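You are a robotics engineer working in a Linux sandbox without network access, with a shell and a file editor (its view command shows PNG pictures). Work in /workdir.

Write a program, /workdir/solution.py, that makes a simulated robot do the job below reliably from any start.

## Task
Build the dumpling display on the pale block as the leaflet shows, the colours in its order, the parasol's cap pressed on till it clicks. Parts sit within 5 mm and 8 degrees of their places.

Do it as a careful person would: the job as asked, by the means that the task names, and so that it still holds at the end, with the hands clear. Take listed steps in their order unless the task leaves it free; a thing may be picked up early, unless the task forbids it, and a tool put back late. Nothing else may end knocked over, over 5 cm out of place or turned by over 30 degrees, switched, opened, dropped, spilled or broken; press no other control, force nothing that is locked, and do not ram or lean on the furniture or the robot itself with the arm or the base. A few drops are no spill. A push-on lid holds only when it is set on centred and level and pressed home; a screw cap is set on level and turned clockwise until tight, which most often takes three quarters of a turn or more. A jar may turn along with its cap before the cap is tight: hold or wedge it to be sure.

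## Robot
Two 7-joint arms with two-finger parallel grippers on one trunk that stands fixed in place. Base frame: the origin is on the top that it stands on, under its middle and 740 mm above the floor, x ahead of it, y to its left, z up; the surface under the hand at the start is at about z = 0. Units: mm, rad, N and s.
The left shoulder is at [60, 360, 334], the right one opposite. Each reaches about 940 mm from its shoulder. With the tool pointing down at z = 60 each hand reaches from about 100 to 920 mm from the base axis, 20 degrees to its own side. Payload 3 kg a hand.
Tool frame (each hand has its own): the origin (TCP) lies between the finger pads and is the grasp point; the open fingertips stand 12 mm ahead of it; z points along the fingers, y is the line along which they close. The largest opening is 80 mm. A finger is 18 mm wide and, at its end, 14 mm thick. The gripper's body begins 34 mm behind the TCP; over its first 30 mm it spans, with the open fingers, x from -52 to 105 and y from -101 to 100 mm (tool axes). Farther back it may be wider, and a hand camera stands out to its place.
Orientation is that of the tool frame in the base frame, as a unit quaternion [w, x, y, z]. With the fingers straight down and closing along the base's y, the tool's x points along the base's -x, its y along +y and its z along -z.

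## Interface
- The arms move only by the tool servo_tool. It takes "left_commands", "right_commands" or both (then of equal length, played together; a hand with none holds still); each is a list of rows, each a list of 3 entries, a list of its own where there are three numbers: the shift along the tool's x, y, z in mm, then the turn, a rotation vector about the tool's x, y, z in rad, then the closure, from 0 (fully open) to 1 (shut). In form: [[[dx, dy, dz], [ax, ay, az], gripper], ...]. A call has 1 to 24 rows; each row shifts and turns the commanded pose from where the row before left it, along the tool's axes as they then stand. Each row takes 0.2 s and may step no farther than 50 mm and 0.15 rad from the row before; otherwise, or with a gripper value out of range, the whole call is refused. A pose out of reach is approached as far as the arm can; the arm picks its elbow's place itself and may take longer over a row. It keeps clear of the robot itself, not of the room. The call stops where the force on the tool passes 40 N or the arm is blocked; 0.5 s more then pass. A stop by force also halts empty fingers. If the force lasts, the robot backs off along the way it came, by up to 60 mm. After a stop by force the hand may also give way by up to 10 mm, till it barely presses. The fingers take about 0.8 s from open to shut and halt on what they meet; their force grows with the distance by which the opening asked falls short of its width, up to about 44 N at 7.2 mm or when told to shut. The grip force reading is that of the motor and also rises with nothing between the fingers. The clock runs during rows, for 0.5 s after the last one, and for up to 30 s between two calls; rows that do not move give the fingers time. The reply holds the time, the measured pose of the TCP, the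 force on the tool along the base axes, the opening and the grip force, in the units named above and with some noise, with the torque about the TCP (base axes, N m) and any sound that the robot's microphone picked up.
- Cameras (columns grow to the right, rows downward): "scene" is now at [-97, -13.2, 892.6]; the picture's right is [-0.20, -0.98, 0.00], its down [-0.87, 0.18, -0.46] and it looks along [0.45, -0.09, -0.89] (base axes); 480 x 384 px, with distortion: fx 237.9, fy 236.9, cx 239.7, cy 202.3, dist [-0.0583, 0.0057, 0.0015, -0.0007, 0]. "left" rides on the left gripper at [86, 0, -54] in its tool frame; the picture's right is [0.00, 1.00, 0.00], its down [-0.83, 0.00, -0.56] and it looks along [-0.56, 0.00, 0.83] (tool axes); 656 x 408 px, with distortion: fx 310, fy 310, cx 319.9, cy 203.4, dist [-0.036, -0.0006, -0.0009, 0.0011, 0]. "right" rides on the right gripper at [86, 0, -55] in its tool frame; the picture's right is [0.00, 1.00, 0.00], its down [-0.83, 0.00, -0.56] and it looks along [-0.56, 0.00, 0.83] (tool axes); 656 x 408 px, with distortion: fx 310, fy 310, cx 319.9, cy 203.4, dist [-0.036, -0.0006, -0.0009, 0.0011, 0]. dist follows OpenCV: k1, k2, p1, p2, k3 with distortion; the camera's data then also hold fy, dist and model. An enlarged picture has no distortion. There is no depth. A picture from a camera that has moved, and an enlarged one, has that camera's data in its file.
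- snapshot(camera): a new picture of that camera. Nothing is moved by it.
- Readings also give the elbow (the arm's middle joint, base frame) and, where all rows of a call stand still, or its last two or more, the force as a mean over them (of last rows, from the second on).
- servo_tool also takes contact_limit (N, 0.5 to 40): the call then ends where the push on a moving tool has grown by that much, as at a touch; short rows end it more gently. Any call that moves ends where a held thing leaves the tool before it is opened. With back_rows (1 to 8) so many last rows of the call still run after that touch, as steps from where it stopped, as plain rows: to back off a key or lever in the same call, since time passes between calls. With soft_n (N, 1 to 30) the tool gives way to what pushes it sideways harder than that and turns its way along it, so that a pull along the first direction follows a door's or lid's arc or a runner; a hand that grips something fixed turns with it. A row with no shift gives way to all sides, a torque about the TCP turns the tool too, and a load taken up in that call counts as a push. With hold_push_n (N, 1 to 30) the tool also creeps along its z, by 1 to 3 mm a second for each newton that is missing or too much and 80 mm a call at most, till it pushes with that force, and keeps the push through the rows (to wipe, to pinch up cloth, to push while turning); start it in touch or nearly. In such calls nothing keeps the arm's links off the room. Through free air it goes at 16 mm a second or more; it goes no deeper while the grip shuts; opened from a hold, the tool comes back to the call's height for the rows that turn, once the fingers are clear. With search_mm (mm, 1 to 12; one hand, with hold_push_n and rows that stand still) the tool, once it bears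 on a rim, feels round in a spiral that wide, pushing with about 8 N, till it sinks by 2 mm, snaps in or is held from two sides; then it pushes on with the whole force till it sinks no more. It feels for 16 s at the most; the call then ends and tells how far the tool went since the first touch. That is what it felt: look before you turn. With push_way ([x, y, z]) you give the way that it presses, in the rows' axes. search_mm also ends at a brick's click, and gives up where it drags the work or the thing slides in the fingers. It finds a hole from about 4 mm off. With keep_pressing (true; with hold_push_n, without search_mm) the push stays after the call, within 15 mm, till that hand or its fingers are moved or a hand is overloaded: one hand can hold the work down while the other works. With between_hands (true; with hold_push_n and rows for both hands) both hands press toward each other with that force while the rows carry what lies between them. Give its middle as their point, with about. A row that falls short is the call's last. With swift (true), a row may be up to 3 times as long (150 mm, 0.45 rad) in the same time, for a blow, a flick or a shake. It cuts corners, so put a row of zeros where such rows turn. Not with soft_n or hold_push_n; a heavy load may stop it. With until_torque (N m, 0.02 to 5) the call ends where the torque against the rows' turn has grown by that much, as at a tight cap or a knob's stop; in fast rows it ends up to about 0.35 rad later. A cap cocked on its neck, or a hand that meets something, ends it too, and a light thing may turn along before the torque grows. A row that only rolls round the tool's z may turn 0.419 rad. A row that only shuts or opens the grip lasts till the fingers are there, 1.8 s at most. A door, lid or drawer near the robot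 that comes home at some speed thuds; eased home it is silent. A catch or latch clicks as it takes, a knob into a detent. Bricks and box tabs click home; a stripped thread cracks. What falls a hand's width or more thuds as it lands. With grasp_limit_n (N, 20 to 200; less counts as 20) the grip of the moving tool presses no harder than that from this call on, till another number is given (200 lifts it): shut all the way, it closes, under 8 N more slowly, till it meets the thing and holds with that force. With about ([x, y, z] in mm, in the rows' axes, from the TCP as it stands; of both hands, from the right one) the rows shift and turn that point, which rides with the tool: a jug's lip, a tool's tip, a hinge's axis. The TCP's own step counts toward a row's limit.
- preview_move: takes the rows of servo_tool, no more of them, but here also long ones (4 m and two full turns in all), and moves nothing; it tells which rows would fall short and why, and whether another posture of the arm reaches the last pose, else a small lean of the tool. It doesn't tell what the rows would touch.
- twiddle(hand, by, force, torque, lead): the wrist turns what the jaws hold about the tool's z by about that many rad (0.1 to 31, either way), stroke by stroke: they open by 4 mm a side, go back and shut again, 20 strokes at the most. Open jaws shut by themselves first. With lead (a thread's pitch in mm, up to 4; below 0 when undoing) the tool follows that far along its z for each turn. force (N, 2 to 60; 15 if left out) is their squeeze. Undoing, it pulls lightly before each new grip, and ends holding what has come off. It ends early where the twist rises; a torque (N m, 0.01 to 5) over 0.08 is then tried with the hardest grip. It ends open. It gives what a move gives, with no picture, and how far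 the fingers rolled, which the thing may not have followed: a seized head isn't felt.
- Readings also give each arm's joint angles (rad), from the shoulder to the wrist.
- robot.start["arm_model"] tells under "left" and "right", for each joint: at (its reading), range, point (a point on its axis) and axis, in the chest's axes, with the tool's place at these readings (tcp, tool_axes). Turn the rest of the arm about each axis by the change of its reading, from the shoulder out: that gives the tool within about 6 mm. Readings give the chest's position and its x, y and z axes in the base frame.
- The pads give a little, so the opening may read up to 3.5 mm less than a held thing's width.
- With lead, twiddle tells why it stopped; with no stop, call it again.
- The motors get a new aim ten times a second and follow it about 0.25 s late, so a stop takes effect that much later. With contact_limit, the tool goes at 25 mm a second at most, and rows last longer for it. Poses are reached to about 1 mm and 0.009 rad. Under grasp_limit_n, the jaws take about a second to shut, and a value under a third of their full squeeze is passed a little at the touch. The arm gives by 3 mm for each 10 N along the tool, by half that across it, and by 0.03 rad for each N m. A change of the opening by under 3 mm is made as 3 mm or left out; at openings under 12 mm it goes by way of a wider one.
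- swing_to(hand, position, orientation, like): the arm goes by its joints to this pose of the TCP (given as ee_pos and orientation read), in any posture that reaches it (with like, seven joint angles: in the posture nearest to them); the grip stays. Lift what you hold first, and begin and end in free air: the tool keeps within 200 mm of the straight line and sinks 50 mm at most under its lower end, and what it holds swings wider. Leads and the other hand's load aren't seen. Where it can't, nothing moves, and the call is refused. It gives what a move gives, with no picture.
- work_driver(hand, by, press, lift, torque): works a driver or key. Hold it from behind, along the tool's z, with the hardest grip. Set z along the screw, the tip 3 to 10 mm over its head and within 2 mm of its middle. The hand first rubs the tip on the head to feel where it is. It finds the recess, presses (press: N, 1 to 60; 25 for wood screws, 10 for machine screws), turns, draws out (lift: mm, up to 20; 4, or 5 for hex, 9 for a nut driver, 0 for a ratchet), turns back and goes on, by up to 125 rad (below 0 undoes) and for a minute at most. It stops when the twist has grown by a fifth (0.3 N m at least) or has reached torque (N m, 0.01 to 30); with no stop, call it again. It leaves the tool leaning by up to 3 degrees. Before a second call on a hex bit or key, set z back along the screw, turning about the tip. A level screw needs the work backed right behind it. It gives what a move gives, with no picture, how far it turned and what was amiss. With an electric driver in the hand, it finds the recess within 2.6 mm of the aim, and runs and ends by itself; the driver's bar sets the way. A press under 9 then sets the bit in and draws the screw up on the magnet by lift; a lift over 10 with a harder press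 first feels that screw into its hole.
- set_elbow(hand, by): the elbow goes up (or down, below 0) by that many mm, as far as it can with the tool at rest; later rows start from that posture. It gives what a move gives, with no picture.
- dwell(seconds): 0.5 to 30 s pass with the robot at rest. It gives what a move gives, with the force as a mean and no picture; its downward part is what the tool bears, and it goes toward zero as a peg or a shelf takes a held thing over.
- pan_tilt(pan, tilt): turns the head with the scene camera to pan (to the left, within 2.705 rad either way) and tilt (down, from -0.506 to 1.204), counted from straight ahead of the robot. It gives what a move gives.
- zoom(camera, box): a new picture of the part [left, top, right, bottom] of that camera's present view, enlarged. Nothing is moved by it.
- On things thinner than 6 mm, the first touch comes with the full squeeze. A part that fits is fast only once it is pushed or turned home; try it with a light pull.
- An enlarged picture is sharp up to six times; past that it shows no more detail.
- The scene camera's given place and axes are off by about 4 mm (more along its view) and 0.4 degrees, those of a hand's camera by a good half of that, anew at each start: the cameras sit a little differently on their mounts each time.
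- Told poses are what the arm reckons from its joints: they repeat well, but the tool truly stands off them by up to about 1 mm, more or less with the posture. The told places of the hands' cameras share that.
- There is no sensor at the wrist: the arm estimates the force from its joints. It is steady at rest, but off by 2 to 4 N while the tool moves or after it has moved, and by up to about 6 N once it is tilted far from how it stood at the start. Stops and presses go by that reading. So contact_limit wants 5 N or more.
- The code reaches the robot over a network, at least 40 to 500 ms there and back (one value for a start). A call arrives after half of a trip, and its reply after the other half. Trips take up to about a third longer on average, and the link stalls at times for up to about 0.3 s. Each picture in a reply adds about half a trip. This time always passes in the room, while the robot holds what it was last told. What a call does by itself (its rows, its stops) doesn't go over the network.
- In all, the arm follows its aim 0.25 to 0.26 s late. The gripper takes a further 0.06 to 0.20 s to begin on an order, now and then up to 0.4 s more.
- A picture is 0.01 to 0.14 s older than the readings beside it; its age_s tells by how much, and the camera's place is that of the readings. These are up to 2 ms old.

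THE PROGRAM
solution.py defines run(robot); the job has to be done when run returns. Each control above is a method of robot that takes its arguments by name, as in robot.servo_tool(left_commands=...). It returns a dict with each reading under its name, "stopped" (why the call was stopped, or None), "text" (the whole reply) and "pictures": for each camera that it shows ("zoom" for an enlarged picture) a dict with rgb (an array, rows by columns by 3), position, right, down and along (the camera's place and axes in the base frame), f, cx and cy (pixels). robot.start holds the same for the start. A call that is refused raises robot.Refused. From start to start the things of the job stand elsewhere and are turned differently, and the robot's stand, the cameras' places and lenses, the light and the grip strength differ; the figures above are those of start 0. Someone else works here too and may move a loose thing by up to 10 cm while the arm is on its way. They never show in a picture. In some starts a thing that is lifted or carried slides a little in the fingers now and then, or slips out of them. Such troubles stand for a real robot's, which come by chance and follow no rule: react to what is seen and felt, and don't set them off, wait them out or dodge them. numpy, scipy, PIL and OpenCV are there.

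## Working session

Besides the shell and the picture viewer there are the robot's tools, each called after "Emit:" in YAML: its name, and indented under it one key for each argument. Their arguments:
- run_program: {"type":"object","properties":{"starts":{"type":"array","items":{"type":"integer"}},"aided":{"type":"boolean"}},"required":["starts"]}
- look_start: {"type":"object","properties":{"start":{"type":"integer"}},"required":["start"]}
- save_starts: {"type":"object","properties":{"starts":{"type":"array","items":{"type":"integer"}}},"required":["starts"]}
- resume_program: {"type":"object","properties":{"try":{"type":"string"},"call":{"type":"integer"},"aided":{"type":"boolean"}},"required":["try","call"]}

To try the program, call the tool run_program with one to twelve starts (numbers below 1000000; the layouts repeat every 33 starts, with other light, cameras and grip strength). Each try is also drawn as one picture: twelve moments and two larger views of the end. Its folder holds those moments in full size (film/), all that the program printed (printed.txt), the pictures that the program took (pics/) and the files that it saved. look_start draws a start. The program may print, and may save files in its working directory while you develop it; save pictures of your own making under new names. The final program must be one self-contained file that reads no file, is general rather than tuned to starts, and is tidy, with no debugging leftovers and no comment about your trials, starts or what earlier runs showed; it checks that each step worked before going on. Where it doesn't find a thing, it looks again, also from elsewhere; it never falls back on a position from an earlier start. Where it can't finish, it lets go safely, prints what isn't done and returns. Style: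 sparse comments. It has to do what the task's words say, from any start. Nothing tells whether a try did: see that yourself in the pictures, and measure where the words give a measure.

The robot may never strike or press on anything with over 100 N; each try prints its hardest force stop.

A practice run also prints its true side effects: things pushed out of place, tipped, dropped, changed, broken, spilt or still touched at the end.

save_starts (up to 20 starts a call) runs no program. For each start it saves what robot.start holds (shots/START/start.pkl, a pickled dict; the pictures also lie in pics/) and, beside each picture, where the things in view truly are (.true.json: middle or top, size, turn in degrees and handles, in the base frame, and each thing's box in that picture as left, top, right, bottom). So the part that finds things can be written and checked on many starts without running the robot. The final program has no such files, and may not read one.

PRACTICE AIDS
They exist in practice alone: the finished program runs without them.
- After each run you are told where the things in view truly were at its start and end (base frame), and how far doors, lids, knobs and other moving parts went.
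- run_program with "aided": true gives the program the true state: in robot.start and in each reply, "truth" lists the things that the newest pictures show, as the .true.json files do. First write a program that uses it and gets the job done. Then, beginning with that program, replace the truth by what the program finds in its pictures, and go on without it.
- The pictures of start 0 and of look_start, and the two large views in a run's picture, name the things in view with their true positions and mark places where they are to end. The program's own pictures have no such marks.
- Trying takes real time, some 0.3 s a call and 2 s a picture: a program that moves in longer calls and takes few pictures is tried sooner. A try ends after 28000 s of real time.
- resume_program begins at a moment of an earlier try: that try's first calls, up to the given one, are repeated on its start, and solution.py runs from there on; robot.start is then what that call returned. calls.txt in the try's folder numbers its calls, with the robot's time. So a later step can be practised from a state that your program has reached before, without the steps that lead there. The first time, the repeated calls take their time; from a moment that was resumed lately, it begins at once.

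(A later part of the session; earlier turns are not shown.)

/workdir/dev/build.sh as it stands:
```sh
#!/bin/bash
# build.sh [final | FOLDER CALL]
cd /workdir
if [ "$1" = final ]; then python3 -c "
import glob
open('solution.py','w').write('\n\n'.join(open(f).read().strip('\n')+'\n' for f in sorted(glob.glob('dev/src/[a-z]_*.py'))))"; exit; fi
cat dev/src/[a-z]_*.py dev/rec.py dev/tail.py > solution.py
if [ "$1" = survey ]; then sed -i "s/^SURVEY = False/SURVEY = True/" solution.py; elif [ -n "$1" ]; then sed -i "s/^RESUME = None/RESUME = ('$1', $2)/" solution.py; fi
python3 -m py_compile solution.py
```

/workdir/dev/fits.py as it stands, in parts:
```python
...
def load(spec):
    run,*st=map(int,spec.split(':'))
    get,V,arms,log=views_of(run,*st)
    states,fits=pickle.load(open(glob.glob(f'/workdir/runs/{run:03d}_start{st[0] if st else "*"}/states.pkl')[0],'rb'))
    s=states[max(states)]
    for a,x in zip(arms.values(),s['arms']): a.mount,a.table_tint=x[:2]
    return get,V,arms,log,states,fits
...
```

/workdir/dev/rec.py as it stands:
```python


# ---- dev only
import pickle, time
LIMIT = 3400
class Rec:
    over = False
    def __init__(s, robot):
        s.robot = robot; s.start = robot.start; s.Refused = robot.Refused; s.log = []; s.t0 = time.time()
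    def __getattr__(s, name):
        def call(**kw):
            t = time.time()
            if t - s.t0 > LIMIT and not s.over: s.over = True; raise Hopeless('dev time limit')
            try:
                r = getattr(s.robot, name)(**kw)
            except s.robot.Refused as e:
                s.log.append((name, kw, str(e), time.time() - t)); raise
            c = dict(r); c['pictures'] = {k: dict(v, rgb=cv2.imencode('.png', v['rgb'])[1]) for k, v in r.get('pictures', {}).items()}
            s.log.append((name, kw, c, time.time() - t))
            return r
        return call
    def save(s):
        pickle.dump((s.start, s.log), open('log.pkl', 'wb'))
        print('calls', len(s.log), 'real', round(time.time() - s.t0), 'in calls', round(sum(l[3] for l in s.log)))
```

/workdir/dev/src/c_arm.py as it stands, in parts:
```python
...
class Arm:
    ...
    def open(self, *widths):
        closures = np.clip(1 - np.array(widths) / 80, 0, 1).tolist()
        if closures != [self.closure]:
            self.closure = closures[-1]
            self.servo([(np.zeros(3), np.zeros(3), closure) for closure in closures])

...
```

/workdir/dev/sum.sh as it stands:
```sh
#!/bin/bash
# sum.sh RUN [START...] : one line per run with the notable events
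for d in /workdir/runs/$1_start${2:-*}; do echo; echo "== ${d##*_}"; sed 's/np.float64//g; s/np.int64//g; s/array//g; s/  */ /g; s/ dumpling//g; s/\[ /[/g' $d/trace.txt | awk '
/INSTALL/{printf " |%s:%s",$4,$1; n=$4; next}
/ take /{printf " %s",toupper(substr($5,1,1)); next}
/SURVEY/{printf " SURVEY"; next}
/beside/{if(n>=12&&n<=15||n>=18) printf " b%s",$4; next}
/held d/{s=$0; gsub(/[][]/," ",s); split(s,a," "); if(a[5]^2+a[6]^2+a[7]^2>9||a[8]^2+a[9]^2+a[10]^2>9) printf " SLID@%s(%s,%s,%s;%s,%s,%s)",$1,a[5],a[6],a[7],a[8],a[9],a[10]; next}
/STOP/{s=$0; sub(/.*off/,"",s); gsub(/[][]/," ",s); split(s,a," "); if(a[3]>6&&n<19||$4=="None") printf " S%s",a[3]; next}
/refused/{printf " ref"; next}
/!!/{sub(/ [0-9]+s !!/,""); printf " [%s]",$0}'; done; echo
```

Emit:
run_program:
  starts: [247,280,313,346]
  aided: true

```text
start 247: the program ran to its end; ended at 283 s after 135 calls; force stops 0; side effects: none; picture: runs/056_start247/film.png
truly, at the start (base frame, mm): bamboo stick middle [405.0, -391.0, 85.0], turned -73.0 degrees; bamboo stick middle [419.0, -434.0, 85.0], turned -73.0 degrees; bamboo stick middle [432.0, -477.0, 85.0], turned -73.0 degrees; bamboo stick middle [446.0, -520.0, 85.0], turned -73.0 degrees; green dumpling middle [320.0, 189.0, 18.0], turned -79.0 degrees; white dumpling middle [430.0, 273.0, 18.0], turned -79.0 degrees; pink dumpling middle [236.0, 299.0, 18.0], turned -79.0 degrees; brown dumpling middle [381.0, 200.0, 18.0], turned -79.0 degrees; yellow dumpling middle [297.0, 310.0, 18.0], turned -79.0 degrees; green dumpling middle [358.0, 322.0, 18.0], turned -79.0 degrees; green dumpling middle [248.0, 238.0, 18.0], turned -79.0 degrees; white dumpling middle [369.0, 261.0, 18.0], turned -79.0 degrees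; pink dumpling middle [442.0, 212.0, 18.0], turned -79.0 degrees; brown dumpling middle [259.0, 177.0, 18.0], turned -79.0 degrees; yellow dumpling middle [418.0, 334.0, 18.0], turned -79.0 degrees; green dumpling middle [308.0, 250.0, 18.0], turned -79.0 degrees
truly, at the end (base frame, mm): bamboo stick middle [405.0, -391.0, 85.0], turned -73.0 degrees; bamboo stick middle [419.0, -434.0, 85.0], turned -73.0 degrees; bamboo stick middle [432.0, -477.0, 85.0], turned -73.0 degrees; bamboo stick middle [446.0, -520.0, 85.0], turned -73.0 degrees; green dumpling middle [320.0, 189.0, 18.0], turned -79.0 degrees; white dumpling middle [430.0, 273.0, 18.0], turned -79.0 degrees; pink dumpling middle [236.0, 299.0, 18.0], turned -79.0 degrees; brown dumpling middle [381.0, 200.0, 18.0], turned -79.0 degrees; yellow dumpling middle [297.0, 310.0, 18.0], turned -79.0 degrees; green dumpling middle [358.0, 322.0, 18.0], turned -79.0 degrees; green dumpling middle [248.0, 238.0, 18.0], turned -79.0 degrees; white dumpling middle [369.0, 261.0, 18.0], turned -79.0 degrees; pink dumpling middle [442.0, 212.0, 18.0], turned -79.0 degrees; brown dumpling middle [259.0, 177.0, 18.0], turned -79.0 degrees; yellow dumpling middle [418.0, 334.0, 18.0], turned -79.0 degrees; green dumpling middle [308.0, 250.0, 18.0], turned -79.0 degrees
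Stopped: dev time limit. Not done: 
heard 130 snap
calls 135 real 602 in calls 463
robot time 283

start 280: the program ran to its end; ended at 223 s after 123 calls; force stops 0; side effects: none; picture: runs/056_start280/film.png
truly, at the start (base frame, mm): bamboo stick middle [405.0, -391.0, 85.0], turned -73.0 degrees; bamboo stick middle [419.0, -434.0, 85.0], turned -73.0 degrees; bamboo stick middle [432.0, -477.0, 85.0], turned -73.0 degrees; bamboo stick middle [446.0, -520.0, 85.0], turned -73.0 degrees; green dumpling middle [320.0, 189.0, 18.0], turned -79.0 degrees; white dumpling middle [430.0, 273.0, 18.0], turned -79.0 degrees; pink dumpling middle [236.0, 299.0, 18.0], turned -79.0 degrees; brown dumpling middle [381.0, 200.0, 18.0], turned -79.0 degrees; yellow dumpling middle [297.0, 310.0, 18.0], turned -79.0 degrees; green dumpling middle [358.0, 322.0, 18.0], turned -79.0 degrees; green dumpling middle [248.0, 238.0, 18.0], turned -79.0 degrees; white dumpling middle [369.0, 261.0, 18.0], turned -79.0 degrees; pink dumpling middle [442.0, 212.0, 18.0], turned -79.0 degrees; brown dumpling middle [259.0, 177.0, 18.0], turned -79.0 degrees; yellow dumpling middle [418.0, 334.0, 18.0], turned -79.0 degrees; green dumpling middle [308.0, 250.0, 18.0], turned -79.0 degrees
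truly, at the end (base frame, mm): bamboo stick middle [405.0, -391.0, 85.0], turned -73.0 degrees; bamboo stick middle [419.0, -434.0, 85.0], turned -73.0 degrees; bamboo stick middle [432.0, -477.0, 85.0], turned -73.0 degrees; bamboo stick middle [446.0, -520.0, 85.0], turned -73.0 degrees; green dumpling middle [320.0, 189.0, 18.0], turned -79.0 degrees; white dumpling middle [430.0, 273.0, 18.0], turned -79.0 degrees; pink dumpling middle [236.0, 299.0, 18.0], turned -79.0 degrees; brown dumpling middle [381.0, 200.0, 18.0], turned -79.0 degrees; yellow dumpling middle [297.0, 310.0, 18.0], turned -79.0 degrees; green dumpling middle [358.0, 322.0, 18.0], turned -79.0 degrees; green dumpling middle [248.0, 238.0, 18.0], turned -79.0 degrees; white dumpling middle [369.0, 261.0, 18.0], turned -79.0 degrees; pink dumpling middle [442.0, 212.0, 18.0], turned -79.0 degrees; brown dumpling middle [259.0, 177.0, 18.0], turned -79.0 degrees; yellow dumpling middle [418.0, 334.0, 18.0], turned -79.0 degrees; green dumpling middle [308.0, 250.0, 18.0], turned -79.0 degrees
heard 116 snap
calls 123 real 475 in calls 345
robot time 222

start 313: the program ran to its end; ended at 275 s after 127 calls; force stops 0; side effects: none; picture: runs/056_start313/film.png
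truly, at the start (base frame, mm): bamboo stick middle [405.0, -391.0, 85.0], turned -73.0 degrees; bamboo stick middle [419.0, -434.0, 85.0], turned -73.0 degrees; bamboo stick middle [432.0, -477.0, 85.0], turned -73.0 degrees; bamboo stick middle [446.0, -520.0, 85.0], turned -73.0 degrees; green dumpling middle [320.0, 189.0, 18.0], turned -79.0 degrees; white dumpling middle [430.0, 273.0, 18.0], turned -79.0 degrees; pink dumpling middle [236.0, 299.0, 18.0], turned -79.0 degrees; brown dumpling middle [381.0, 201.0, 18.0], turned -79.0 degrees; yellow dumpling middle [297.0, 311.0, 18.0], turned -79.0 degrees; green dumpling middle [358.0, 322.0, 18.0], turned -79.0 degrees; green dumpling middle [248.0, 238.0, 18.0], turned -79.0 degrees; white dumpling middle [369.0, 261.0, 18.0], turned -79.0 degrees; pink dumpling middle [442.0, 212.0, 18.0], turned -79.0 degrees; brown dumpling middle [259.0, 177.0, 18.0], turned -79.0 degrees; yellow dumpling middle [418.0, 334.0, 18.0], turned -79.0 degrees; green dumpling middle [308.0, 250.0, 18.0], turned -79.0 degrees
truly, at the end (base frame, mm): bamboo stick middle [405.0, -391.0, 85.0], turned -73.0 degrees; bamboo stick middle [419.0, -434.0, 85.0], turned -73.0 degrees; bamboo stick middle [432.0, -477.0, 85.0], turned -73.0 degrees; bamboo stick middle [446.0, -520.0, 85.0], turned -73.0 degrees; green dumpling middle [320.0, 189.0, 18.0], turned -79.0 degrees; white dumpling middle [430.0, 273.0, 18.0], turned -79.0 degrees; pink dumpling middle [236.0, 299.0, 18.0], turned -79.0 degrees; brown dumpling middle [381.0, 201.0, 18.0], turned -79.0 degrees; yellow dumpling middle [297.0, 311.0, 18.0], turned -79.0 degrees; green dumpling middle [358.0, 322.0, 18.0], turned -79.0 degrees; green dumpling middle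 [248.0, 238.0, 18.0], turned -79.0 degrees; white dumpling middle [369.0, 261.0, 18.0], turned -79.0 degrees; pink dumpling middle [442.0, 212.0, 18.0], turned -79.0 degrees; brown dumpling middle [259.0, 177.0, 18.0], turned -79.0 degrees; yellow dumpling middle [418.0, 334.0, 18.0], turned -79.0 degrees; green dumpling middle [308.0, 250.0, 18.0], turned -79.0 degrees
heard 120 snap
calls 127 real 569 in calls 436
robot time 272

start 346: the program ran to its end; ended at 260 s after 129 calls; force stops 0; side effects: none; picture: runs/056_start346/film.png
truly, at the start (base frame, mm): bamboo stick middle [405.0, -391.0, 85.0], turned -73.0 degrees; bamboo stick middle [419.0, -434.0, 85.0], turned -73.0 degrees; bamboo stick middle [432.0, -477.0, 85.0], turned -73.0 degrees; bamboo stick middle [446.0, -520.0, 85.0], turned -73.0 degrees; green dumpling middle [320.0, 189.0, 18.0], turned -79.0 degrees; white dumpling middle [430.0, 273.0, 18.0], turned -79.0 degrees; pink dumpling middle [236.0, 299.0, 18.0], turned -79.0 degrees; brown dumpling middle [381.0, 201.0, 18.0], turned -79.0 degrees; yellow dumpling middle [297.0, 311.0, 18.0], turned -79.0 degrees; green dumpling middle [358.0, 322.0, 18.0], turned -79.0 degrees; green dumpling middle [248.0, 238.0, 18.0], turned -79.0 degrees; white dumpling middle [369.0, 261.0, 18.0], turned -79.0 degrees; pink dumpling middle [442.0, 212.0, 18.0], turned -79.0 degrees; brown dumpling middle [259.0, 177.0, 18.0], turned -79.0 degrees; yellow dumpling middle [418.0, 334.0, 18.0], turned -79.0 degrees; green dumpling middle [308.0, 250.0, 18.0], turned -79.0 degrees
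truly, at the end (base frame, mm): bamboo stick middle [405.0, -391.0, 85.0], turned -73.0 degrees; bamboo stick middle [419.0, -434.0, 85.0], turned -73.0 degrees; bamboo stick middle [432.0, -477.0, 85.0], turned -73.0 degrees; bamboo stick middle [446.0, -520.0, 85.0], turned -73.0 degrees; green dumpling middle [320.0, 189.0, 18.0], turned -79.0 degrees; white dumpling middle [430.0, 273.0, 18.0], turned -79.0 degrees; pink dumpling middle [236.0, 299.0, 18.0], turned -79.0 degrees; brown dumpling middle [381.0, 201.0, 18.0], turned -79.0 degrees; yellow dumpling middle [297.0, 311.0, 18.0], turned -79.0 degrees; green dumpling middle [358.0, 322.0, 18.0], turned -79.0 degrees; green dumpling middle [248.0, 238.0, 18.0], turned -79.0 degrees; white dumpling middle [369.0, 261.0, 18.0], turned -79.0 degrees; pink dumpling middle [442.0, 212.0, 18.0], turned -79.0 degrees; brown dumpling middle [259.0, 177.0, 18.0], turned -79.0 degrees; yellow dumpling middle [418.0, 334.0, 18.0], turned -79.0 degrees; green dumpling middle [308.0, 250.0, 18.0], turned -79.0 degrees
heard 122 snap
calls 129 real 545 in calls 417
robot time 258
```

```bash
cd /workdir; for s in 247 280 313 346; do echo == $s; grep -A100 -m1 "take cap" runs/056_start$s/trace.txt | grep -v "fit \|fixtures\|settled" | cut -c1-130 | head -14; done
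```

```text
== 247
93 196s  take cap right [ -2.8   9.6  14.9 103.1  86.6  -5.4] at [ 108.  -444.5    8. ]
98 217s    slide 9  off [-0.1  0.2  0.5] F [-0.5, -1.2, 2.0] w 33.2 
99 218s  took w 14.5 inhand [   0.1   -5.    17.4 -102.9  -87.1    5.3]
100 220s  give cap None
106 232s    held d [0. 0. 0.] [ 0. -0.  0.]
111 241s    slide 8 STOP off [-0.2  0.5  3.2] F [2.5, -3.3, 4.6] w 14.4 
114 245s    beside 294.6 [-193.8  221.9   -0. ] base None
114 245s INSTALL 19 cap
114 245s  take cap right [ -8.8   0.   14.    0.  135.    0. ] at [176.8 -29.    8.1]
118 253s    slide 9  off [-0.4  0.1 -0.5] F [0.6, -1.3, 4.2] w 28.4 
119 254s  took w 15.1 inhand [   3.8    0.    15.9    0.3 -135.1    0.3]
120 256s  give cap pole
123 263s    held d [ 0.7  0.7 -0.5] [ 0.2 -0.  -0.4]
130 274s    slide 8 STOP off [-0.1 -0.2  3.5] F [-0.9, 1.3, -0.2] w 15.1 snap
== 280
84 158s  take cap right [ -2.8   9.6  14.9 103.1  86.6  -5.4] at [ 110.  -442.9    8. ]
89 173s    slide 9  off [ 0.2 -0.4  0.2] F [1.6, -3.0, 0.1] w 33.1 
90 174s  took w 14.8 inhand [   0.7   -5.    17.7 -103.1  -86.1    5.8]
91 175s  give cap None
96 184s    held d [0. 0. 0.] [ 0. -0. -0.]
98 188s    slide 8 STOP off [0.3 0.2 3.3] F [2.5, -3.0, 2.0] w 14.8 
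101 191s    beside 293.7 [-190.3  223.6   -0. ] base None
101 191s INSTALL 19 cap
101 191s  take cap right [ -8.8   0.   14.    0.  135.    0. ] at [180.1 -29.    8.1]
105 197s    slide 9  off [-0.3  0.5  0.3] F [1.0, -3.5, 3.4] w 28.1 
106 198s  took w 15.1 inhand [   3.5   -0.    16.4    0.4 -135.2    0. ]
107 200s  give cap pole
110 206s    held d [ 1.   0.3 -0.2] [-0.   0.1 -0.1]
115 212s    slide 8 STOP off [0.1 0.3 3.5] F [1.1, -2.6, 2.2] w 15.1 
== 313
85 190s  take cap right [ -2.8   9.6  14.9 103.1  86.6  -5.4] at [ 113.4 -442.5    8. ]
90 206s    slide 9  off [ 0.2 -0.2  0.7] F [1.2, -2.6, -2.4] w 33.2 
91 208s  took w 15.0 inhand [   0.4   -4.9   18.  -103.3  -86.4    5.7]
92 210s  give cap None
98 222s    held d [0. 0. 0.] [0. 0. 0.]
101 230s    slide 8 STOP off [-0.2  0.8  2.4] F [0.7, -1.9, -0.5] w 15.0 
104 233s    beside 296.4 [-191.9  225.9   -0. ] base None
104 233s INSTALL 19 cap
104 233s  take cap right [ -8.9   0.   14.    0.  120.    0. ] at [179.  -27.    8.1]
108 242s    slide 9  off [-0.  -0.   0.3] F [0.6, -1.0, 0.5] w 27.9 
109 243s  took w 15.0 inhand [   7.4   -0.    14.7    0.2 -119.9   -0.2]
110 245s  give cap pole
113 252s    held d [ 1.   0.7 -0.2] [-0.3  0.6  0.1]
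120 263s    slide 8 STOP off [0.1 0.6 2.7] F [0.5, -3.7, -3.1] w 14.8 snap
== 346
86 179s  take cap right [ -2.8   9.6  14.9 103.1  86.6  -5.4] at [ 110.3 -445.8    8. ]
91 193s    slide 9  off [ 1.  -0.4 -0.1] F [-2.1, -1.1, -0.4] w 33.2 
92 195s  took w 15.0 inhand [   1.4   -4.9   18.1 -103.3  -86.4    5.9]
93 196s  give cap None
99 208s    held d [0. 0. 0.] [ 0. -0. -0.]
103 217s    slide 8 STOP off [0.5 0.6 2.9] F [2.0, -2.4, 0.1] w 15.0 
106 220s    beside 297.5 [-192.4  226.9   -0. ] base None
106 220s INSTALL 19 cap
106 220s  take cap right [ -8.9   0.   14.    0.  120.    0. ] at [178.4 -25.6   8.1]
110 228s    slide 9  off [-0.1 -0.1 -0.6] F [-1.0, -1.6, 0.1] w 27.9 
111 230s  took w 15.0 inhand [   7.8   -0.    14.2   -0.  -119.8   -0.1]
112 231s  give cap pole
115 238s    held d [ 0.7  0.3 -0.6] [-0.   0.4 -0.1]
122 248s    slide 8 STOP off [ 0.1 -0.1  2.7] F [-2.6, -1.7, -2.8] w 15.0 snap
```

```bash
cd /workdir; dev/build.sh; cp -r dev/src dev/src_1315; grep -n "^LIMIT\|^DROPS" solution.py
```

```text
1860:LIMIT = 3400
1886:DROPS, SEED = {}, 0
```

Emit:
run_program:
  starts: [220,221,222,223,224,225,226,227]

```text
start 220: the program ran to its end; ended at 667 s after 430 calls; force stops 0; side effects: none; picture: runs/057_start220/film.png
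truly, at the start (base frame, mm): bamboo stick middle [408.0, -232.0, 85.0], turned -93.0 degrees; bamboo stick middle [403.0, -322.0, 85.0], turned -93.0 degrees; green dumpling middle [254.0, 351.0, 18.0], turned -108.0 degrees; white dumpling middle [391.0, 371.0, 18.0], turned -108.0 degrees; brown dumpling middle [312.0, 332.0, 18.0], turned -108.0 degrees; yellow dumpling middle [292.0, 469.0, 18.0], turned -108.0 degrees; green dumpling middle [351.0, 450.0, 18.0], turned -108.0 degrees; white dumpling middle [332.0, 391.0, 18.0], turned -108.0 degrees; pink dumpling middle [371.0, 313.0, 18.0], turned -108.0 degrees; yellow dumpling middle [410.0, 430.0, 18.0], turned -108.0 degrees; green dumpling middle [273.0, 410.0, 18.0], turned -108.0 degrees; blue sign middle [474.0, -211.0, 63.0], turned -93.0 degrees; parasol pole middle [470.0, -303.0, 102.0], turned -93.0 degrees; parasol canopy middle [250.0, -388.0, 19.0], turned -51.0 degrees; display leaflet middle [624.0, 115.0, 133.0], turned -88.0 degrees; dumpling tray middle [302.0, 400.0, 6.0], turned -108.0 degrees
truly, at the end (base frame, mm): bamboo stick middle [361.0, 143.0, 85.0], turned -90.0 degrees; bamboo stick middle [360.0, 88.0, 85.0], turned -90.0 degrees; bamboo stick middle [361.0, 33.0, 85.0], turned -90.0 degrees; bamboo stick middle [361.0, -22.0, 85.0], turned -90.0 degrees; green dumpling middle [359.0, 87.0, 135.0], turned -138.0 degrees; white dumpling middle [361.0, 142.0, 108.0], turned -167.0 degrees; pink dumpling middle [362.0, 33.0, 135.0], turned 57.0 degrees; brown dumpling middle [360.0, 88.0, 81.0], turned -49.0 degrees; yellow dumpling middle [361.0, 88.0, 108.0], turned -152.0 degrees; green dumpling middle [361.0, 142.0, 81.0], turned -137.0 degrees; green dumpling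 middle [363.0, -22.0, 135.0], turned -169.0 degrees; white dumpling middle [361.0, 33.0, 108.0], turned -152.0 degrees; pink dumpling middle [363.0, 143.0, 135.0], turned -169.0 degrees; brown dumpling middle [361.0, -22.0, 81.0], turned -107.0 degrees; yellow dumpling middle [362.0, -22.0, 108.0], turned -94.0 degrees; green dumpling middle [360.0, 33.0, 81.0], turned -139.0 degrees
heard 415 snap
calls 430 real 1455 in calls 1261
robot time 660

start 221: the program ran to its end; ended at 845 s after 452 calls; force stops 0; side effects: none; picture: runs/057_start221/film.png
truly, at the start (base frame, mm): bamboo stick middle [406.0, -360.0, 85.0], turned -96.0 degrees; bamboo stick middle [402.0, -404.0, 85.0], turned -96.0 degrees; bamboo stick middle [397.0, -449.0, 85.0], turned -96.0 degrees; bamboo stick middle [392.0, -494.0, 85.0], turned -96.0 degrees; green dumpling middle [425.0, 173.0, 18.0], turned -91.0 degrees; white dumpling middle [551.0, 233.0, 18.0], turned -91.0 degrees; pink dumpling middle [366.0, 298.0, 18.0], turned -91.0 degrees; brown dumpling middle [487.0, 172.0, 18.0], turned -91.0 degrees; yellow dumpling middle [428.0, 297.0, 18.0], turned -91.0 degrees; green dumpling middle [490.0, 296.0, 18.0], turned -91.0 degrees; green dumpling middle [365.0, 236.0, 18.0], turned -91.0 degrees; white dumpling middle [489.0, 234.0, 18.0], turned -91.0 degrees; pink dumpling middle [549.0, 171.0, 18.0], turned -91.0 degrees; brown dumpling middle [363.0, 174.0, 18.0], turned -91.0 degrees; yellow dumpling middle [552.0, 295.0, 18.0], turned -91.0 degrees; green dumpling middle [427.0, 235.0, 18.0], turned -91.0 degrees
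truly, at the end (base frame, mm): bamboo stick middle [360.0, -7.0, 85.0], turned -90.0 degrees; bamboo stick middle [360.0, -117.0, 85.0], turned -90.0 degrees; bamboo stick middle [360.0, -172.0, 85.0], turned -90.0 degrees; green dumpling middle [359.0, -171.0, 135.0], turned -91.0 degrees; white dumpling middle [360.0, -117.0, 108.0], turned -163.0 degrees; pink dumpling middle [359.0, -6.0, 135.0], turned -91.0 degrees; brown dumpling middle [358.0, -61.0, 81.0], turned -142.0 degrees; yellow dumpling middle [358.0, -62.0, 108.0], turned 152.0 degrees; green dumpling middle [360.0, -7.0, 81.0], turned -62.0 degrees; green dumpling middle [361.0, -117.0, 81.0], turned -118.0 degrees; white dumpling middle [360.0, -7.0, 108.0], turned -122.0 degrees; pink dumpling middle [359.0, -117.0, 135.0], turned -167.0 degrees; brown dumpling middle [360.0, -171.0, 81.0], turned -106.0 degrees; yellow dumpling middle [360.0, -172.0, 108.0], turned 163.0 degrees; green dumpling middle [357.0, -61.0, 135.0], turned -136.0 degrees; blue sign middle [360.0, 50.0, 63.0], turned -90.0 degrees
green dumpling: the green dumpling is not where it was
heard 437 snap
calls 452 real 1735 in calls 1511
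robot time 832

start 222: the program ran to its end; ended at 933 s after 461 calls; force stops 0; side effects: none; picture: runs/057_start222/film.png
truly, at the start (base frame, mm): bamboo stick middle [398.0, -382.0, 85.0], turned -91.0 degrees; bamboo stick middle [397.0, -427.0, 85.0], turned -91.0 degrees; bamboo stick middle [397.0, -472.0, 85.0], turned -91.0 degrees; bamboo stick middle [396.0, -517.0, 85.0], turned -91.0 degrees; green dumpling middle [234.0, 209.0, 18.0], turned -109.0 degrees; white dumpling middle [371.0, 227.0, 18.0], turned -109.0 degrees; pink dumpling middle [216.0, 346.0, 18.0], turned -109.0 degrees; brown dumpling middle [292.0, 189.0, 18.0], turned -109.0 degrees; yellow dumpling middle [275.0, 326.0, 18.0], turned -109.0 degrees; green dumpling middle [333.0, 306.0, 18.0], turned -109.0 degrees; green dumpling middle [196.0, 288.0, 18.0], turned -109.0 degrees; white dumpling middle [313.0, 247.0, 18.0], turned -109.0 degrees; pink dumpling middle [351.0, 168.0, 18.0], turned -109.0 degrees; brown dumpling middle [175.0, 229.0, 18.0], turned -109.0 degrees; yellow dumpling middle [392.0, 285.0, 18.0], turned -109.0 degrees; green dumpling middle [254.0, 268.0, 18.0], turned -109.0 degrees
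truly, at the end (base frame, mm): bamboo stick middle [360.0, -7.0, 85.0], turned -90.0 degrees; bamboo stick middle [360.0, -62.0, 85.0], turned -90.0 degrees; bamboo stick middle [361.0, -117.0, 85.0], turned -90.0 degrees; bamboo stick middle [362.0, -172.0, 85.0], turned -90.0 degrees; green dumpling middle [359.0, -61.0, 135.0], turned -124.0 degrees; white dumpling middle [361.0, -7.0, 108.0], turned -154.0 degrees; pink dumpling middle [362.0, -117.0, 135.0], turned 56.0 degrees; brown dumpling middle [360.0, -62.0, 81.0], turned -94.0 degrees; yellow dumpling middle [359.0, -62.0, 108.0], turned -139.0 degrees; green dumpling middle [361.0, -7.0, 81.0], turned 180.0 degrees; green dumpling middle [363.0, -172.0, 135.0], turned -115.0 degrees; white dumpling middle [361.0, -116.0, 108.0], turned -138.0 degrees; pink dumpling middle [360.0, -8.0, 135.0], turned 176.0 degrees; brown dumpling middle [362.0, -171.0, 81.0], turned -43.0 degrees; yellow dumpling middle [363.0, -172.0, 108.0], turned -138.0 degrees; green dumpling middle [361.0, -117.0, 81.0], turned -153.0 degrees
white dumpling: the white dumpling is not where it was
heard 446 snap
calls 461 real 1918 in calls 1619
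robot time 920

start 223: the program ran to its end; ended at 1112 s after 586 calls; force stops 0; side effects: none; picture: runs/057_start223/film.png
truly, at the start (base frame, mm): bamboo stick middle [337.0, -391.0, 85.0], turned -73.0 degrees; bamboo stick middle [350.0, -434.0, 85.0], turned -73.0 degrees; bamboo stick middle [364.0, -477.0, 85.0], turned -73.0 degrees; bamboo stick middle [377.0, -520.0, 85.0], turned -73.0 degrees; green dumpling middle [258.0, 203.0, 18.0], turned -111.0 degrees; white dumpling middle [396.0, 218.0, 18.0], turned -111.0 degrees; pink dumpling middle [244.0, 341.0, 18.0], turned -111.0 degrees; brown dumpling middle [316.0, 182.0, 18.0], turned -111.0 degrees; yellow dumpling middle [302.0, 320.0, 18.0], turned -111.0 degrees; green dumpling middle [360.0, 298.0, 18.0], turned -111.0 degrees; green dumpling middle [222.0, 283.0, 18.0], turned -111.0 degrees; white dumpling middle [338.0, 240.0, 18.0], turned -111.0 degrees; pink dumpling middle [374.0, 160.0, 18.0], turned -111.0 degrees; brown dumpling middle [200.0, 225.0, 18.0], turned -111.0 degrees; yellow dumpling middle [418.0, 276.0, 18.0], turned -111.0 degrees; green dumpling middle [280.0, 262.0, 18.0], turned -111.0 degrees
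truly, at the end (base frame, mm): bamboo stick middle [360.0, -7.0, 85.0], turned -90.0 degrees; bamboo stick middle [362.0, -117.0, 85.0], turned -90.0 degrees; bamboo stick middle [358.0, -172.0, 85.0], turned 90.0 degrees; green dumpling middle [361.0, -62.0, 135.0], turned -105.0 degrees; white dumpling middle [360.0, -7.0, 108.0], turned -155.0 degrees; pink dumpling middle [364.0, -117.0, 135.0], turned 40.0 degrees; brown dumpling middle [360.0, -61.0, 81.0], turned -93.0 degrees; yellow dumpling middle [357.0, -173.0, 108.0], turned -170.0 degrees; green dumpling middle [360.0, -7.0, 81.0], turned 160.0 degrees; green dumpling middle [363.0, -117.0, 81.0], turned -110.0 degrees; white dumpling middle [363.0, -117.0, 108.0], turned -155.0 degrees; pink dumpling middle [361.0, -7.0, 135.0], turned 175.0 degrees; brown dumpling middle [358.0, -172.0, 81.0], turned -80.0 degrees; yellow dumpling middle [360.0, -62.0, 108.0], turned -100.0 degrees; green dumpling middle [355.0, -172.0, 135.0], turned -140.0 degrees; blue sign middle [360.0, 50.0, 63.0], turned -90.0 degrees
cap: the fingers did not get the cap
cap: the cap is not where it was
cap: the cap is not where it was
cap: the cap is not where it was
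cap: the cap is not where it was
cap: the cap is not where it was
cap: the canopy had to be moved aside
cap: there is no way to bring the cap to its place
Stopped: the cap could not be put in its place. Not done: cap
heard 434 thud
calls 586 real 2372 in calls 1894
robot time 1112

start 224: the program ran to its end; ended at 712 s after 430 calls; force stops 0; side effects: none; picture: runs/057_start224/film.png
truly, at the start (base frame, mm): bamboo stick middle [400.0, -228.0, 85.0], turned -94.0 degrees; bamboo stick middle [397.0, -272.0, 85.0], turned -94.0 degrees; bamboo stick middle [394.0, -317.0, 85.0], turned -94.0 degrees; bamboo stick middle [391.0, -362.0, 85.0], turned -94.0 degrees; green dumpling middle [305.0, 344.0, 18.0], turned -99.0 degrees; white dumpling middle [437.0, 385.0, 18.0], turned -99.0 degrees; brown dumpling middle [366.0, 334.0, 18.0], turned -99.0 degrees; yellow dumpling middle [325.0, 466.0, 18.0], turned -99.0 degrees; green dumpling middle [386.0, 456.0, 18.0], turned -99.0 degrees; white dumpling middle [376.0, 395.0, 18.0], turned -99.0 degrees; pink dumpling middle [427.0, 324.0, 18.0], turned -99.0 degrees; brown dumpling middle [244.0, 354.0, 18.0], turned -99.0 degrees; yellow dumpling middle [447.0, 446.0, 18.0], turned -99.0 degrees; green dumpling middle [315.0, 405.0, 18.0], turned -99.0 degrees; blue sign middle [463.0, -252.0, 63.0], turned -94.0 degrees; parasol pole middle [457.0, -344.0, 102.0], turned -94.0 degrees
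truly, at the end (base frame, mm): bamboo stick middle [361.0, 143.0, 85.0], turned -90.0 degrees; bamboo stick middle [360.0, 88.0, 85.0], turned -90.0 degrees; bamboo stick middle [360.0, 33.0, 85.0], turned -90.0 degrees; bamboo stick middle [358.0, -22.0, 85.0], turned -90.0 degrees; green dumpling middle [357.0, -22.0, 135.0], turned 170.0 degrees; white dumpling middle [361.0, 143.0, 108.0], turned -160.0 degrees; pink dumpling middle [360.0, 33.0, 135.0], turned -161.0 degrees; brown dumpling middle [359.0, 88.0, 81.0], turned 168.0 degrees; yellow dumpling middle [359.0, -22.0, 108.0], turned 140.0 degrees; green dumpling middle [360.0, 88.0, 135.0], turned -115.0 degrees; green dumpling middle [361.0, 33.0, 81.0], turned -101.0 degrees; white dumpling middle [361.0, 34.0, 108.0], turned -175.0 degrees; pink dumpling middle [363.0, 143.0, 135.0], turned -100.0 degrees; brown dumpling middle [359.0, -22.0, 81.0], turned 173.0 degrees; yellow dumpling middle [360.0, 87.0, 108.0], turned -144.0 degrees; green dumpling middle [361.0, 143.0, 81.0], turned -146.0 degrees
heard 415 snap
calls 430 real 1440 in calls 1219
robot time 704

start 225: the program ran to its end; ended at 724 s after 506 calls; force stops 0; side effects: none; picture: runs/057_start225/film.png
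truly, at the start (base frame, mm): bamboo stick middle [343.0, -195.0, 85.0], turned -79.0 degrees; bamboo stick middle [352.0, -239.0, 85.0], turned -79.0 degrees; bamboo stick middle [360.0, -283.0, 85.0], turned -79.0 degrees; bamboo stick middle [369.0, -327.0, 85.0], turned -79.0 degrees; green dumpling middle [334.0, 362.0, 18.0], turned -106.0 degrees; white dumpling middle [470.0, 387.0, 18.0], turned -106.0 degrees; pink dumpling middle [309.0, 498.0, 18.0], turned -106.0 degrees; brown dumpling middle [394.0, 345.0, 18.0], turned -106.0 degrees; yellow dumpling middle [368.0, 481.0, 18.0], turned -106.0 degrees; green dumpling middle [428.0, 464.0, 18.0], turned -106.0 degrees; green dumpling middle [291.0, 438.0, 18.0], turned -106.0 degrees; white dumpling middle [411.0, 404.0, 18.0], turned -106.0 degrees; pink dumpling middle [453.0, 327.0, 18.0], turned -106.0 degrees; brown dumpling middle [274.0, 379.0, 18.0], turned -106.0 degrees; yellow dumpling middle [487.0, 447.0, 18.0], turned -106.0 degrees; green dumpling middle [351.0, 421.0, 18.0], turned -106.0 degrees
truly, at the end (base frame, mm): bamboo stick middle [358.0, 88.0, 85.0], turned 90.0 degrees; bamboo stick middle [360.0, 33.0, 85.0], turned 90.0 degrees; bamboo stick middle [358.0, -22.0, 85.0], turned -90.0 degrees; green dumpling middle [356.0, -22.0, 135.0], turned 149.0 degrees; white dumpling middle [363.0, 143.0, 108.0], turned -134.0 degrees; pink dumpling middle [363.0, 143.0, 135.0], turned -152.0 degrees; brown dumpling middle [358.0, 89.0, 81.0], turned 149.0 degrees; yellow dumpling middle [358.0, 89.0, 108.0], turned 151.0 degrees; green dumpling middle [362.0, 143.0, 81.0], turned -179.0 degrees; green dumpling middle [360.0, 33.0, 81.0], turned -136.0 degrees; white dumpling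 middle [360.0, 33.0, 108.0], turned 151.0 degrees; pink dumpling middle [360.0, 34.0, 135.0], turned -167.0 degrees; brown dumpling middle [359.0, -22.0, 81.0], turned 179.0 degrees; yellow dumpling middle [358.0, -22.0, 108.0], turned 103.0 degrees; green dumpling middle [357.0, 89.0, 135.0], turned -172.0 degrees; blue sign middle [360.0, 200.0, 63.0], turned -90.0 degrees
green dumpling: the green dumpling is not where it was
heard 468 snap
calls 506 real 1545 in calls 1335
robot time 719

start 226: the program ran to its end; ended at 716 s after 457 calls; force stops 0; side effects: none; picture: runs/057_start226/film.png
truly, at the start (base frame, mm): green dumpling middle [308.0, 258.0, 18.0], turned -78.0 degrees; white dumpling middle [416.0, 345.0, 18.0], turned -78.0 degrees; pink dumpling middle [222.0, 367.0, 18.0], turned -78.0 degrees; brown dumpling middle [369.0, 272.0, 18.0], turned -78.0 degrees; yellow dumpling middle [282.0, 380.0, 18.0], turned -78.0 degrees; green dumpling middle [343.0, 393.0, 18.0], turned -78.0 degrees; green dumpling middle [235.0, 306.0, 18.0], turned -78.0 degrees; white dumpling middle [356.0, 332.0, 18.0], turned -78.0 degrees; pink dumpling middle [429.0, 285.0, 18.0], turned -78.0 degrees; brown dumpling middle [248.0, 245.0, 18.0], turned -78.0 degrees; yellow dumpling middle [403.0, 406.0, 18.0], turned -78.0 degrees; green dumpling middle [295.0, 319.0, 18.0], turned -78.0 degrees; blue sign middle [404.0, -283.0, 63.0], turned -55.0 degrees; parasol pole middle [456.0, -359.0, 102.0], turned -55.0 degrees; parasol canopy middle [212.0, -171.0, 19.0], turned 96.0 degrees; parasol cap middle [462.0, -109.0, 8.0], turned 112.0 degrees
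truly, at the end (base frame, mm): bamboo stick middle [360.0, 93.0, 85.0], turned -90.0 degrees; bamboo stick middle [358.0, 38.0, 85.0], turned -90.0 degrees; bamboo stick middle [360.0, -17.0, 85.0], turned -90.0 degrees; bamboo stick middle [361.0, -72.0, 85.0], turned 90.0 degrees; green dumpling middle [357.0, 38.0, 135.0], turned -78.0 degrees; white dumpling middle [360.0, -17.0, 108.0], turned 178.0 degrees; pink dumpling middle [361.0, -17.0, 135.0], turned -109.0 degrees; brown dumpling middle [358.0, 38.0, 81.0], turned -79.0 degrees; yellow dumpling middle [362.0, -72.0, 108.0], turned -108.0 degrees; green dumpling middle [359.0, 93.0, 81.0], turned -92.0 degrees; green dumpling middle [363.0, -72.0, 135.0], turned -123.0 degrees; white dumpling middle [359.0, 93.0, 108.0], turned -138.0 degrees; pink dumpling middle [360.0, 93.0, 135.0], turned -138.0 degrees; brown dumpling middle [361.0, -71.0, 81.0], turned -93.0 degrees; yellow dumpling middle [357.0, 38.0, 108.0], turned -108.0 degrees; green dumpling middle [360.0, -18.0, 81.0], turned -48.0 degrees
heard 442 snap
calls 457 real 1505 in calls 1291
robot time 708

start 227: the program ran to its end; ended at 822 s after 452 calls; force stops 0; side effects: none; picture: runs/057_start227/film.png
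truly, at the start (base frame, mm): green dumpling middle [262.0, 293.0, 18.0], turned -103.0 degrees; white dumpling middle [397.0, 327.0, 18.0], turned -103.0 degrees; brown dumpling middle [322.0, 280.0, 18.0], turned -103.0 degrees; yellow dumpling middle [289.0, 414.0, 18.0], turned -103.0 degrees; green dumpling middle [350.0, 401.0, 18.0], turned -103.0 degrees; green dumpling middle [215.0, 367.0, 18.0], turned -103.0 degrees; white dumpling middle [336.0, 340.0, 18.0], turned -103.0 degrees; pink dumpling middle [383.0, 266.0, 18.0], turned -103.0 degrees; brown dumpling middle [201.0, 307.0, 18.0], turned -103.0 degrees; yellow dumpling middle [410.0, 387.0, 18.0], turned -103.0 degrees; green dumpling middle [276.0, 354.0, 18.0], turned -103.0 degrees; blue sign middle [396.0, -292.0, 63.0], turned -105.0 degrees; parasol pole middle [372.0, -381.0, 102.0], turned -105.0 degrees; parasol canopy middle [108.0, -199.0, 19.0], turned 4.0 degrees; display leaflet middle [570.0, -70.0, 133.0], turned -90.0 degrees; dumpling tray middle [306.0, 347.0, 6.0], turned -103.0 degrees
truly, at the end (base frame, mm): bamboo stick middle [360.0, 93.0, 85.0], turned -90.0 degrees; bamboo stick middle [360.0, 38.0, 85.0], turned -90.0 degrees; bamboo stick middle [360.0, -17.0, 85.0], turned -90.0 degrees; bamboo stick middle [360.0, -72.0, 85.0], turned -90.0 degrees; green dumpling middle [361.0, 93.0, 81.0], turned -147.0 degrees; white dumpling middle [360.0, -17.0, 108.0], turned -162.0 degrees; pink dumpling middle [361.0, -18.0, 135.0], turned -163.0 degrees; brown dumpling middle [360.0, 37.0, 81.0], turned -135.0 degrees; yellow dumpling middle [360.0, -72.0, 108.0], turned 167.0 degrees; green dumpling middle [360.0, 37.0, 135.0], turned 167.0 degrees; green dumpling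 middle [361.0, -72.0, 135.0], turned -162.0 degrees; white dumpling middle [361.0, 93.0, 108.0], turned -147.0 degrees; pink dumpling middle [360.0, 92.0, 135.0], turned -118.0 degrees; brown dumpling middle [360.0, -72.0, 81.0], turned -117.0 degrees; yellow dumpling middle [360.0, 38.0, 108.0], turned -117.0 degrees; green dumpling middle [360.0, -17.0, 81.0], turned -135.0 degrees
heard 437 snap
calls 452 real 1651 in calls 1431
robot time 810
```

```bash
cd /workdir; dev/sum.sh 057
```

```text
== start220
 SURVEY |0:46 R |1:66 R |2:85 R |3:104 R |4:123 L |5:140 L |6:156 L |7:172 R |8:190 L |9:206 L |10:222 L |11:237 L |12:254 L b2.1 |13:272 L b0.3 |14:290 L b1.9 |15:308 L b3.0 L b2.5 |16:335 R |17:357 R |18:377 R b0.9 |19:396 L b1.1 b2.3 b2.5 b1.3 b1.3 b1.9 b2.0 b2.3 b2.5 b1.0 b1.0
== start221
 SURVEY R |0:62 R |1:80 R |2:100 R |3:120 R |4:139 L |5:156 L |6:172 L |7:188 L |8:204 L |9:220 L |10:237 L |11:253 L |12:270 L b0.3 |13:288 L b2.6 |14:306 L b0.9 |15:325 L [328 grip the green is not where it was] SURVEY L b0.5 b0.7 b1.1 b3.0 b3.1 b0.8 b0.8 b1.1 b1.1 |16:366 R |17:387 R |18:404 R b0.9 |19:421 R b0.9 b0.7 b1.2 b3.3 b3.5 b0.7 b0.9 b1.1 b1.1 b0.9 b0.8
== start222
 SURVEY |0:45 R |1:63 R |2:82 R |3:100 R |4:120 R |5:135 L |6:153 R |7:170 R |8:186 L [189 grip the white is not where it was] SURVEY R |9:220 L |10:237 L |11:253 L |12:269 L b1.3 |13:287 R b0.7 |14:306 L b2.2 |15:324 L b3.4 L b3.5 L b3.0 |16:360 R |17:387 R |18:406 R ref b1.1 |19:429 R b0.5 b1.0 b0.6 b1.0 b1.6 b2.6 b2.3 b3.2 b2.8 b0.6 b0.5
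== start223
 SURVEY |0:45 R |1:63 R |2:81 R |3:101 R |4:122 L |5:139 L |6:155 R |7:173 R |8:189 L |9:206 L |10:222 L |11:238 R |12:254 L b0.4 |13:272 R b1.5 |14:291 L b3.6 L b2.7 |15:318 L b0.4 |16:336 L |17:355 R |18:377 R b1.4 R b292.6 |19:416 R b4.4 R [443 grip the fingers did not get the cap] SURVEY L [464 grip the cap is not where it was] SURVEY L [478 grip the cap is not where it was] SURVEY R [497 grip the cap is not where it was] SURVEY L [521 grip the cap is not where it was] SURVEY L [536 grip the cap is not where it was] SURVEY R b292.7 |18:567 R ref b5.3
== start224
 SURVEY |0:46 R |1:66 R |2:83 R |3:102 R |4:121 L |5:139 L |6:155 L |7:171 L |8:187 L |9:203 L |10:219 L |11:235 L |12:250 L b2.0 |13:268 L b0.5 |14:285 L b1.2 |15:304 L b2.8 |16:322 R |17:342 R |18:362 R b0.7 R b202.8 |19:400 R b0.4 b2.8 b2.8 b0.1 b0.3 b0.7 b0.7 b3.4 b3.3 b0.3 b0.4
== start225
 SURVEY |0:52 R |1:72 R S22.3 |2:102 R |3:119 R S21.3 |4:148 L |5:165 L |6:181 L |7:197 L |8:213 L |9:229 L |10:244 L |11:261 L |12:277 L b2.2 |13:295 L [298 grip the green is not where it was] SURVEY L b2.4 b3.5 b3.5 b2.8 b2.8 |14:337 L b3.1 L b0.5 |15:363 L b3.4 L b2.9 |16:390 R |17:412 R |18:431 L b0.7 |19:451 R b0.6 b4.5 b4.5 |12:475 b4.8 L b3.3 L b2.9 b3.2 b3.3 b0.1 b1.9 b3.5 b3.2 b0.8 b0.4
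== start226
 SURVEY R |0:61 R |1:83 R |2:103 R |3:121 R |4:142 L |5:159 L |6:175 L |7:191 L |8:207 L |9:223 L |10:241 L |11:257 L |12:273 L b1.2 |13:291 L b3.2 L b3.5 L b3.0 |14:326 R b0.6 |15:346 L b2.9 |16:364 L |17:384 R |18:405 R b1.3 |19:425 L b1.6 b0.5 b0.3 b3.6 b3.8 b0.7 b0.8 b2.5 b2.3 b1.6 b1.5
== start227
 SURVEY |0:46 R |1:65 R |2:82 L |3:102 L |4:120 R |5:138 R |6:153 R |7:169 R |8:185 L |9:202 L |10:218 L |11:234 L |12:250 L b3.2 L b3.1 L b3.4 L b1.5 |13:295 L b0.7 |14:313 L b0.7 |15:331 L b0.8 |16:350 R |17:372 R |18:389 L b2.3 |19:411 R b0.7 b1.0 b0.2 b1.0 b0.5 b1.3 b0.7 b1.0 b0.8 b0.9 b0.7
```

```bash
cd /workdir; awk '$1>=416 && $1<=464' runs/057_start223/trace.txt | grep -v "fixtures" | cut -c1-150; grep "found cap" runs/057_start223/trace.txt | cut -c1-110; python3 - <<'EOF'
import pickle
s0,log=pickle.load(open('/workdir/runs/057_start223/log.pkl','rb'))[:2]
for k in range(424,443):
    l=log[k]; r=l[2]
    if isinstance(r,dict) and 'right_ee_pos' in r: print(k+1,l[0],r.get('t'),r.get('right_gripper_width'),r.get('right_ee_pos'),r.get('right_contact_force'),r.get('heard'),(r.get('stopped') or '')[:60], {k:v for k,v in l[1].items() if 'limit' in k})
    else: print(k+1,l[0])
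EOF
```

```text
416 726s    fit cap 0.84 d [ 0.1 -0.5 -0. ] [0.  0.  0.5]
416 726s    beside 292.6 [-187.7  224.4   -0. ] base None
416 726s INSTALL 19 cap
416 726s  take cap right [ -8.9   0.   14.    0.  120.    0. ] at [185.1 -29.1   8. ]
419 731s    fit cap 0.79 d [-1.   2.2  0.1] [ 0.  0. -0.]
419 731s    fit cap 0.49 d [-1.1  2.1 -0. ] [ 0.  -0.   0.3]
419 731s    fit cap 0.79 d [-1.   2.2  0.1] [ 0.  0. -0.]
420 735s    slide 9  off [0.  0.3 1. ] F [-0.5, -1.5, 1.5] w 28.4 
421 736s  took w 15.1 inhand [   7.5   -0.    15.6    0.1 -119.8   -0.1]
422 737s  give cap pole
425 744s    held d [ 0.4  0.2 -0.4] [ 0.   0.9 -0.2]
427 746s    fit block 0.42 d [0. 0. 0.] [0. 0. 0.]
427 746s    fit pole 0.56 d [1.5 0.8 0.2] [ 1.3 -0.1 -0.2]
429 749s    settled [ 0.2 -0.2 -0.4]
430 751s    slide 8 STOP off [-0.4  0.1  4. ] F [1.0, -2.8, 0.8] w 15.1 
431 754s    slide 20  off [ 0.6 -0.   1.1] F [2.0, -3.5, 4.3] w 15.1 
432 757s    slide 32  off [ 1.5 -1.4  3.3] F [2.2, -5.2, 16.1] w 15.1 
433 758s    slide 8  off [ 1.1 -1.1 -0.1] F [4.5, -7.6, 16.3] w 15.1 
437 767s    fit block 0.96 d [ 0.5 -1.   0. ] [ 0.   0.  -0.1]
437 767s    fit pole 0.56 d [0.6 1.3 0. ] [-1.4 -1.1 -0. ]
437 767s    fit cap 0.70 d [-0.7 -3.3 -0. ] [-0.5  0.1 -0. ]
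437 767s    beside 4.4 [-3.5  2.7 -0. ] base [-2.  -0.9]
437 767s  take cap right [ -8.9   0.   14.    0.  120.    0. ] at [ 375.1 -239.3  184.4]
439 772s    fit block 0.42 d [0. 0. 0.] [0. 0. 0.]
439 772s    fit pole 0.49 d [ 1.1 -0.4  0.1] [ 0.2 -0.1 -0.1]
439 772s    fit cap 0.42 d [0. 0. 0.] [-0.  0. -0.]
440 776s    slide 9  off [-0.5  0.9  0.4] F [-0.2, -3.4, -0.3] w 28.6 
443 779s   !! grip the fingers did not get the cap
443 779s SURVEY 1
449 786s    fit block 0.95 d [-0.4 -0.3  0. ] [ 0.   0.  -0.2]
449 786s    fit block 0.95 d [-0.8 -1.5  0. ] [ 0.   0.  -0.1]
449 786s    fit block 0.95 d [-0. -0.  0.] [0. 0. 0.]
449 786s    fit block 0.95 d [-0.4 -1.1  0. ] [0.  0.  0.1]
450 786s   found cap None
455 797s    fit block 0.93 d [-0.3 -2.6  0. ] [ 0.   0.  -0.1]
455 797s    fit block 0.98 d [-1.5 -3.4  0. ] [0.  0.  0.1]
455 797s    fit block 0.93 d [0. 0. 0.] [ 0.  0. -0.]
455 797s    fit block 0.98 d [-1.3 -0.7  0. ] [0.  0.  0.1]
460 797s   found cap (array([410.5, 512.4,   8.1]), array([ 0.4, -0.9,  0. ]))
461 815s  take cap left [ -8.8   0.   14.    0.  135.    0. ] at [410.5 512.4   8.1]
464 819s    fit cap 0.23 d [-12.7  -6.2   0. ] [ 0.   0.  -1.3]
464 819s    fit cap 0.25 d [-11.2  -5.7   0. ] [0.  0.  8.2]
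464 819s    fit cap 0.23 d [-12.7  -6.2   0. ] [ 0.   0.  -1.3]
464 819s   !! grip the cap is not where it was
464 819s SURVEY 1
45 45s   found cap (array([ 186.2, -386.5,    8. ]), array([0.4, 0.9, 0. ]))
450 786s   found cap None
460 797s   found cap (array([410.5, 512.4,   8.1]), array([ 0.4, -0.9,  0. ]))
473 825s   found cap (array([421.1, 503.3,   8.1]), array([-1., -0.,  0.]))
492 855s   found cap (array([ 331.5, -277.8,    8. ]), array([-1., -0.,  0.]))
506 918s   found cap None
516 931s   found cap (array([426.9, 503.7,   8.1]), array([-1., -0.,  0.]))
532 963s   found cap (array([470. , 506.5,   8.1]), array([ 1., -0.,  0.]))
548 986s   found cap (array([ 724.3, -538.9,    8.1]), array([0.3, 0.9, 0. ]))
425 zoom
426 dwell 746.0 15.1 [385.4, -252.6, 234.4] [0.4, -3.1, 0.3] None  {}
427 zoom
428 servo_tool 747.5 15.1 [387.3, -256.5, 213.6] [0.4, -2.7, 0.4] None  {}
429 servo_tool 748.6 15.1 [387.3, -256.5, 213.6] [1.4, -3.0, 0.3] None  {}
430 servo_tool 750.9 15.1 [386.4, -255.8, 199.5] [1.0, -2.8, 0.8] None stopped in row 7 (right hand): the force on the tool changed {'contact_limit': 8}
431 servo_tool 753.8 15.1 [386.8, -255.4, 184.6] [2.0, -3.5, 4.3] None  {'contact_limit': 20}
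432 servo_tool 756.6 15.1 [388.1, -256.4, 171.9] [2.2, -5.2, 16.1] None  {'contact_limit': 32}
433 servo_tool 757.9 15.1 [385.7, -252.6, 172.2] [4.5, -7.6, 16.3] None  {'contact_limit': 8}
434 servo_tool 761.0 28.6 [388.4, -254.8, 173.8] [0.0, -2.8, 0.6] thud  {}
435 servo_tool 762.0 28.6 [382.5, -250.1, 222.7] [-0.7, -2.3, -0.6] None  {}
436 swing_to 766.6 28.6 [399.4, -340.4, 599.8] [0.3, -1.4, 1.0] None  {}
437 zoom
438 swing_to 772.1 28.6 [382.6, -243.8, 253.4] [0.2, -3.3, -0.3] None  {}
439 zoom
440 servo_tool 775.8 28.6 [383.1, -243.6, 199.0] [-0.2, -3.4, -0.3] None  {'contact_limit': 9}
441 servo_tool 777.0 4.6 [383.1, -243.7, 199.1] [-0.4, -3.5, -0.3] None  {}
442 servo_tool 778.2 27.5 [383.1, -243.6, 199.1] [-0.2, -3.6, -0.3] None  {}
443 servo_tool 779.3 27.5 [383.8, -244.6, 253.4] [-0.3, -2.3, 0.7] None  {}
```

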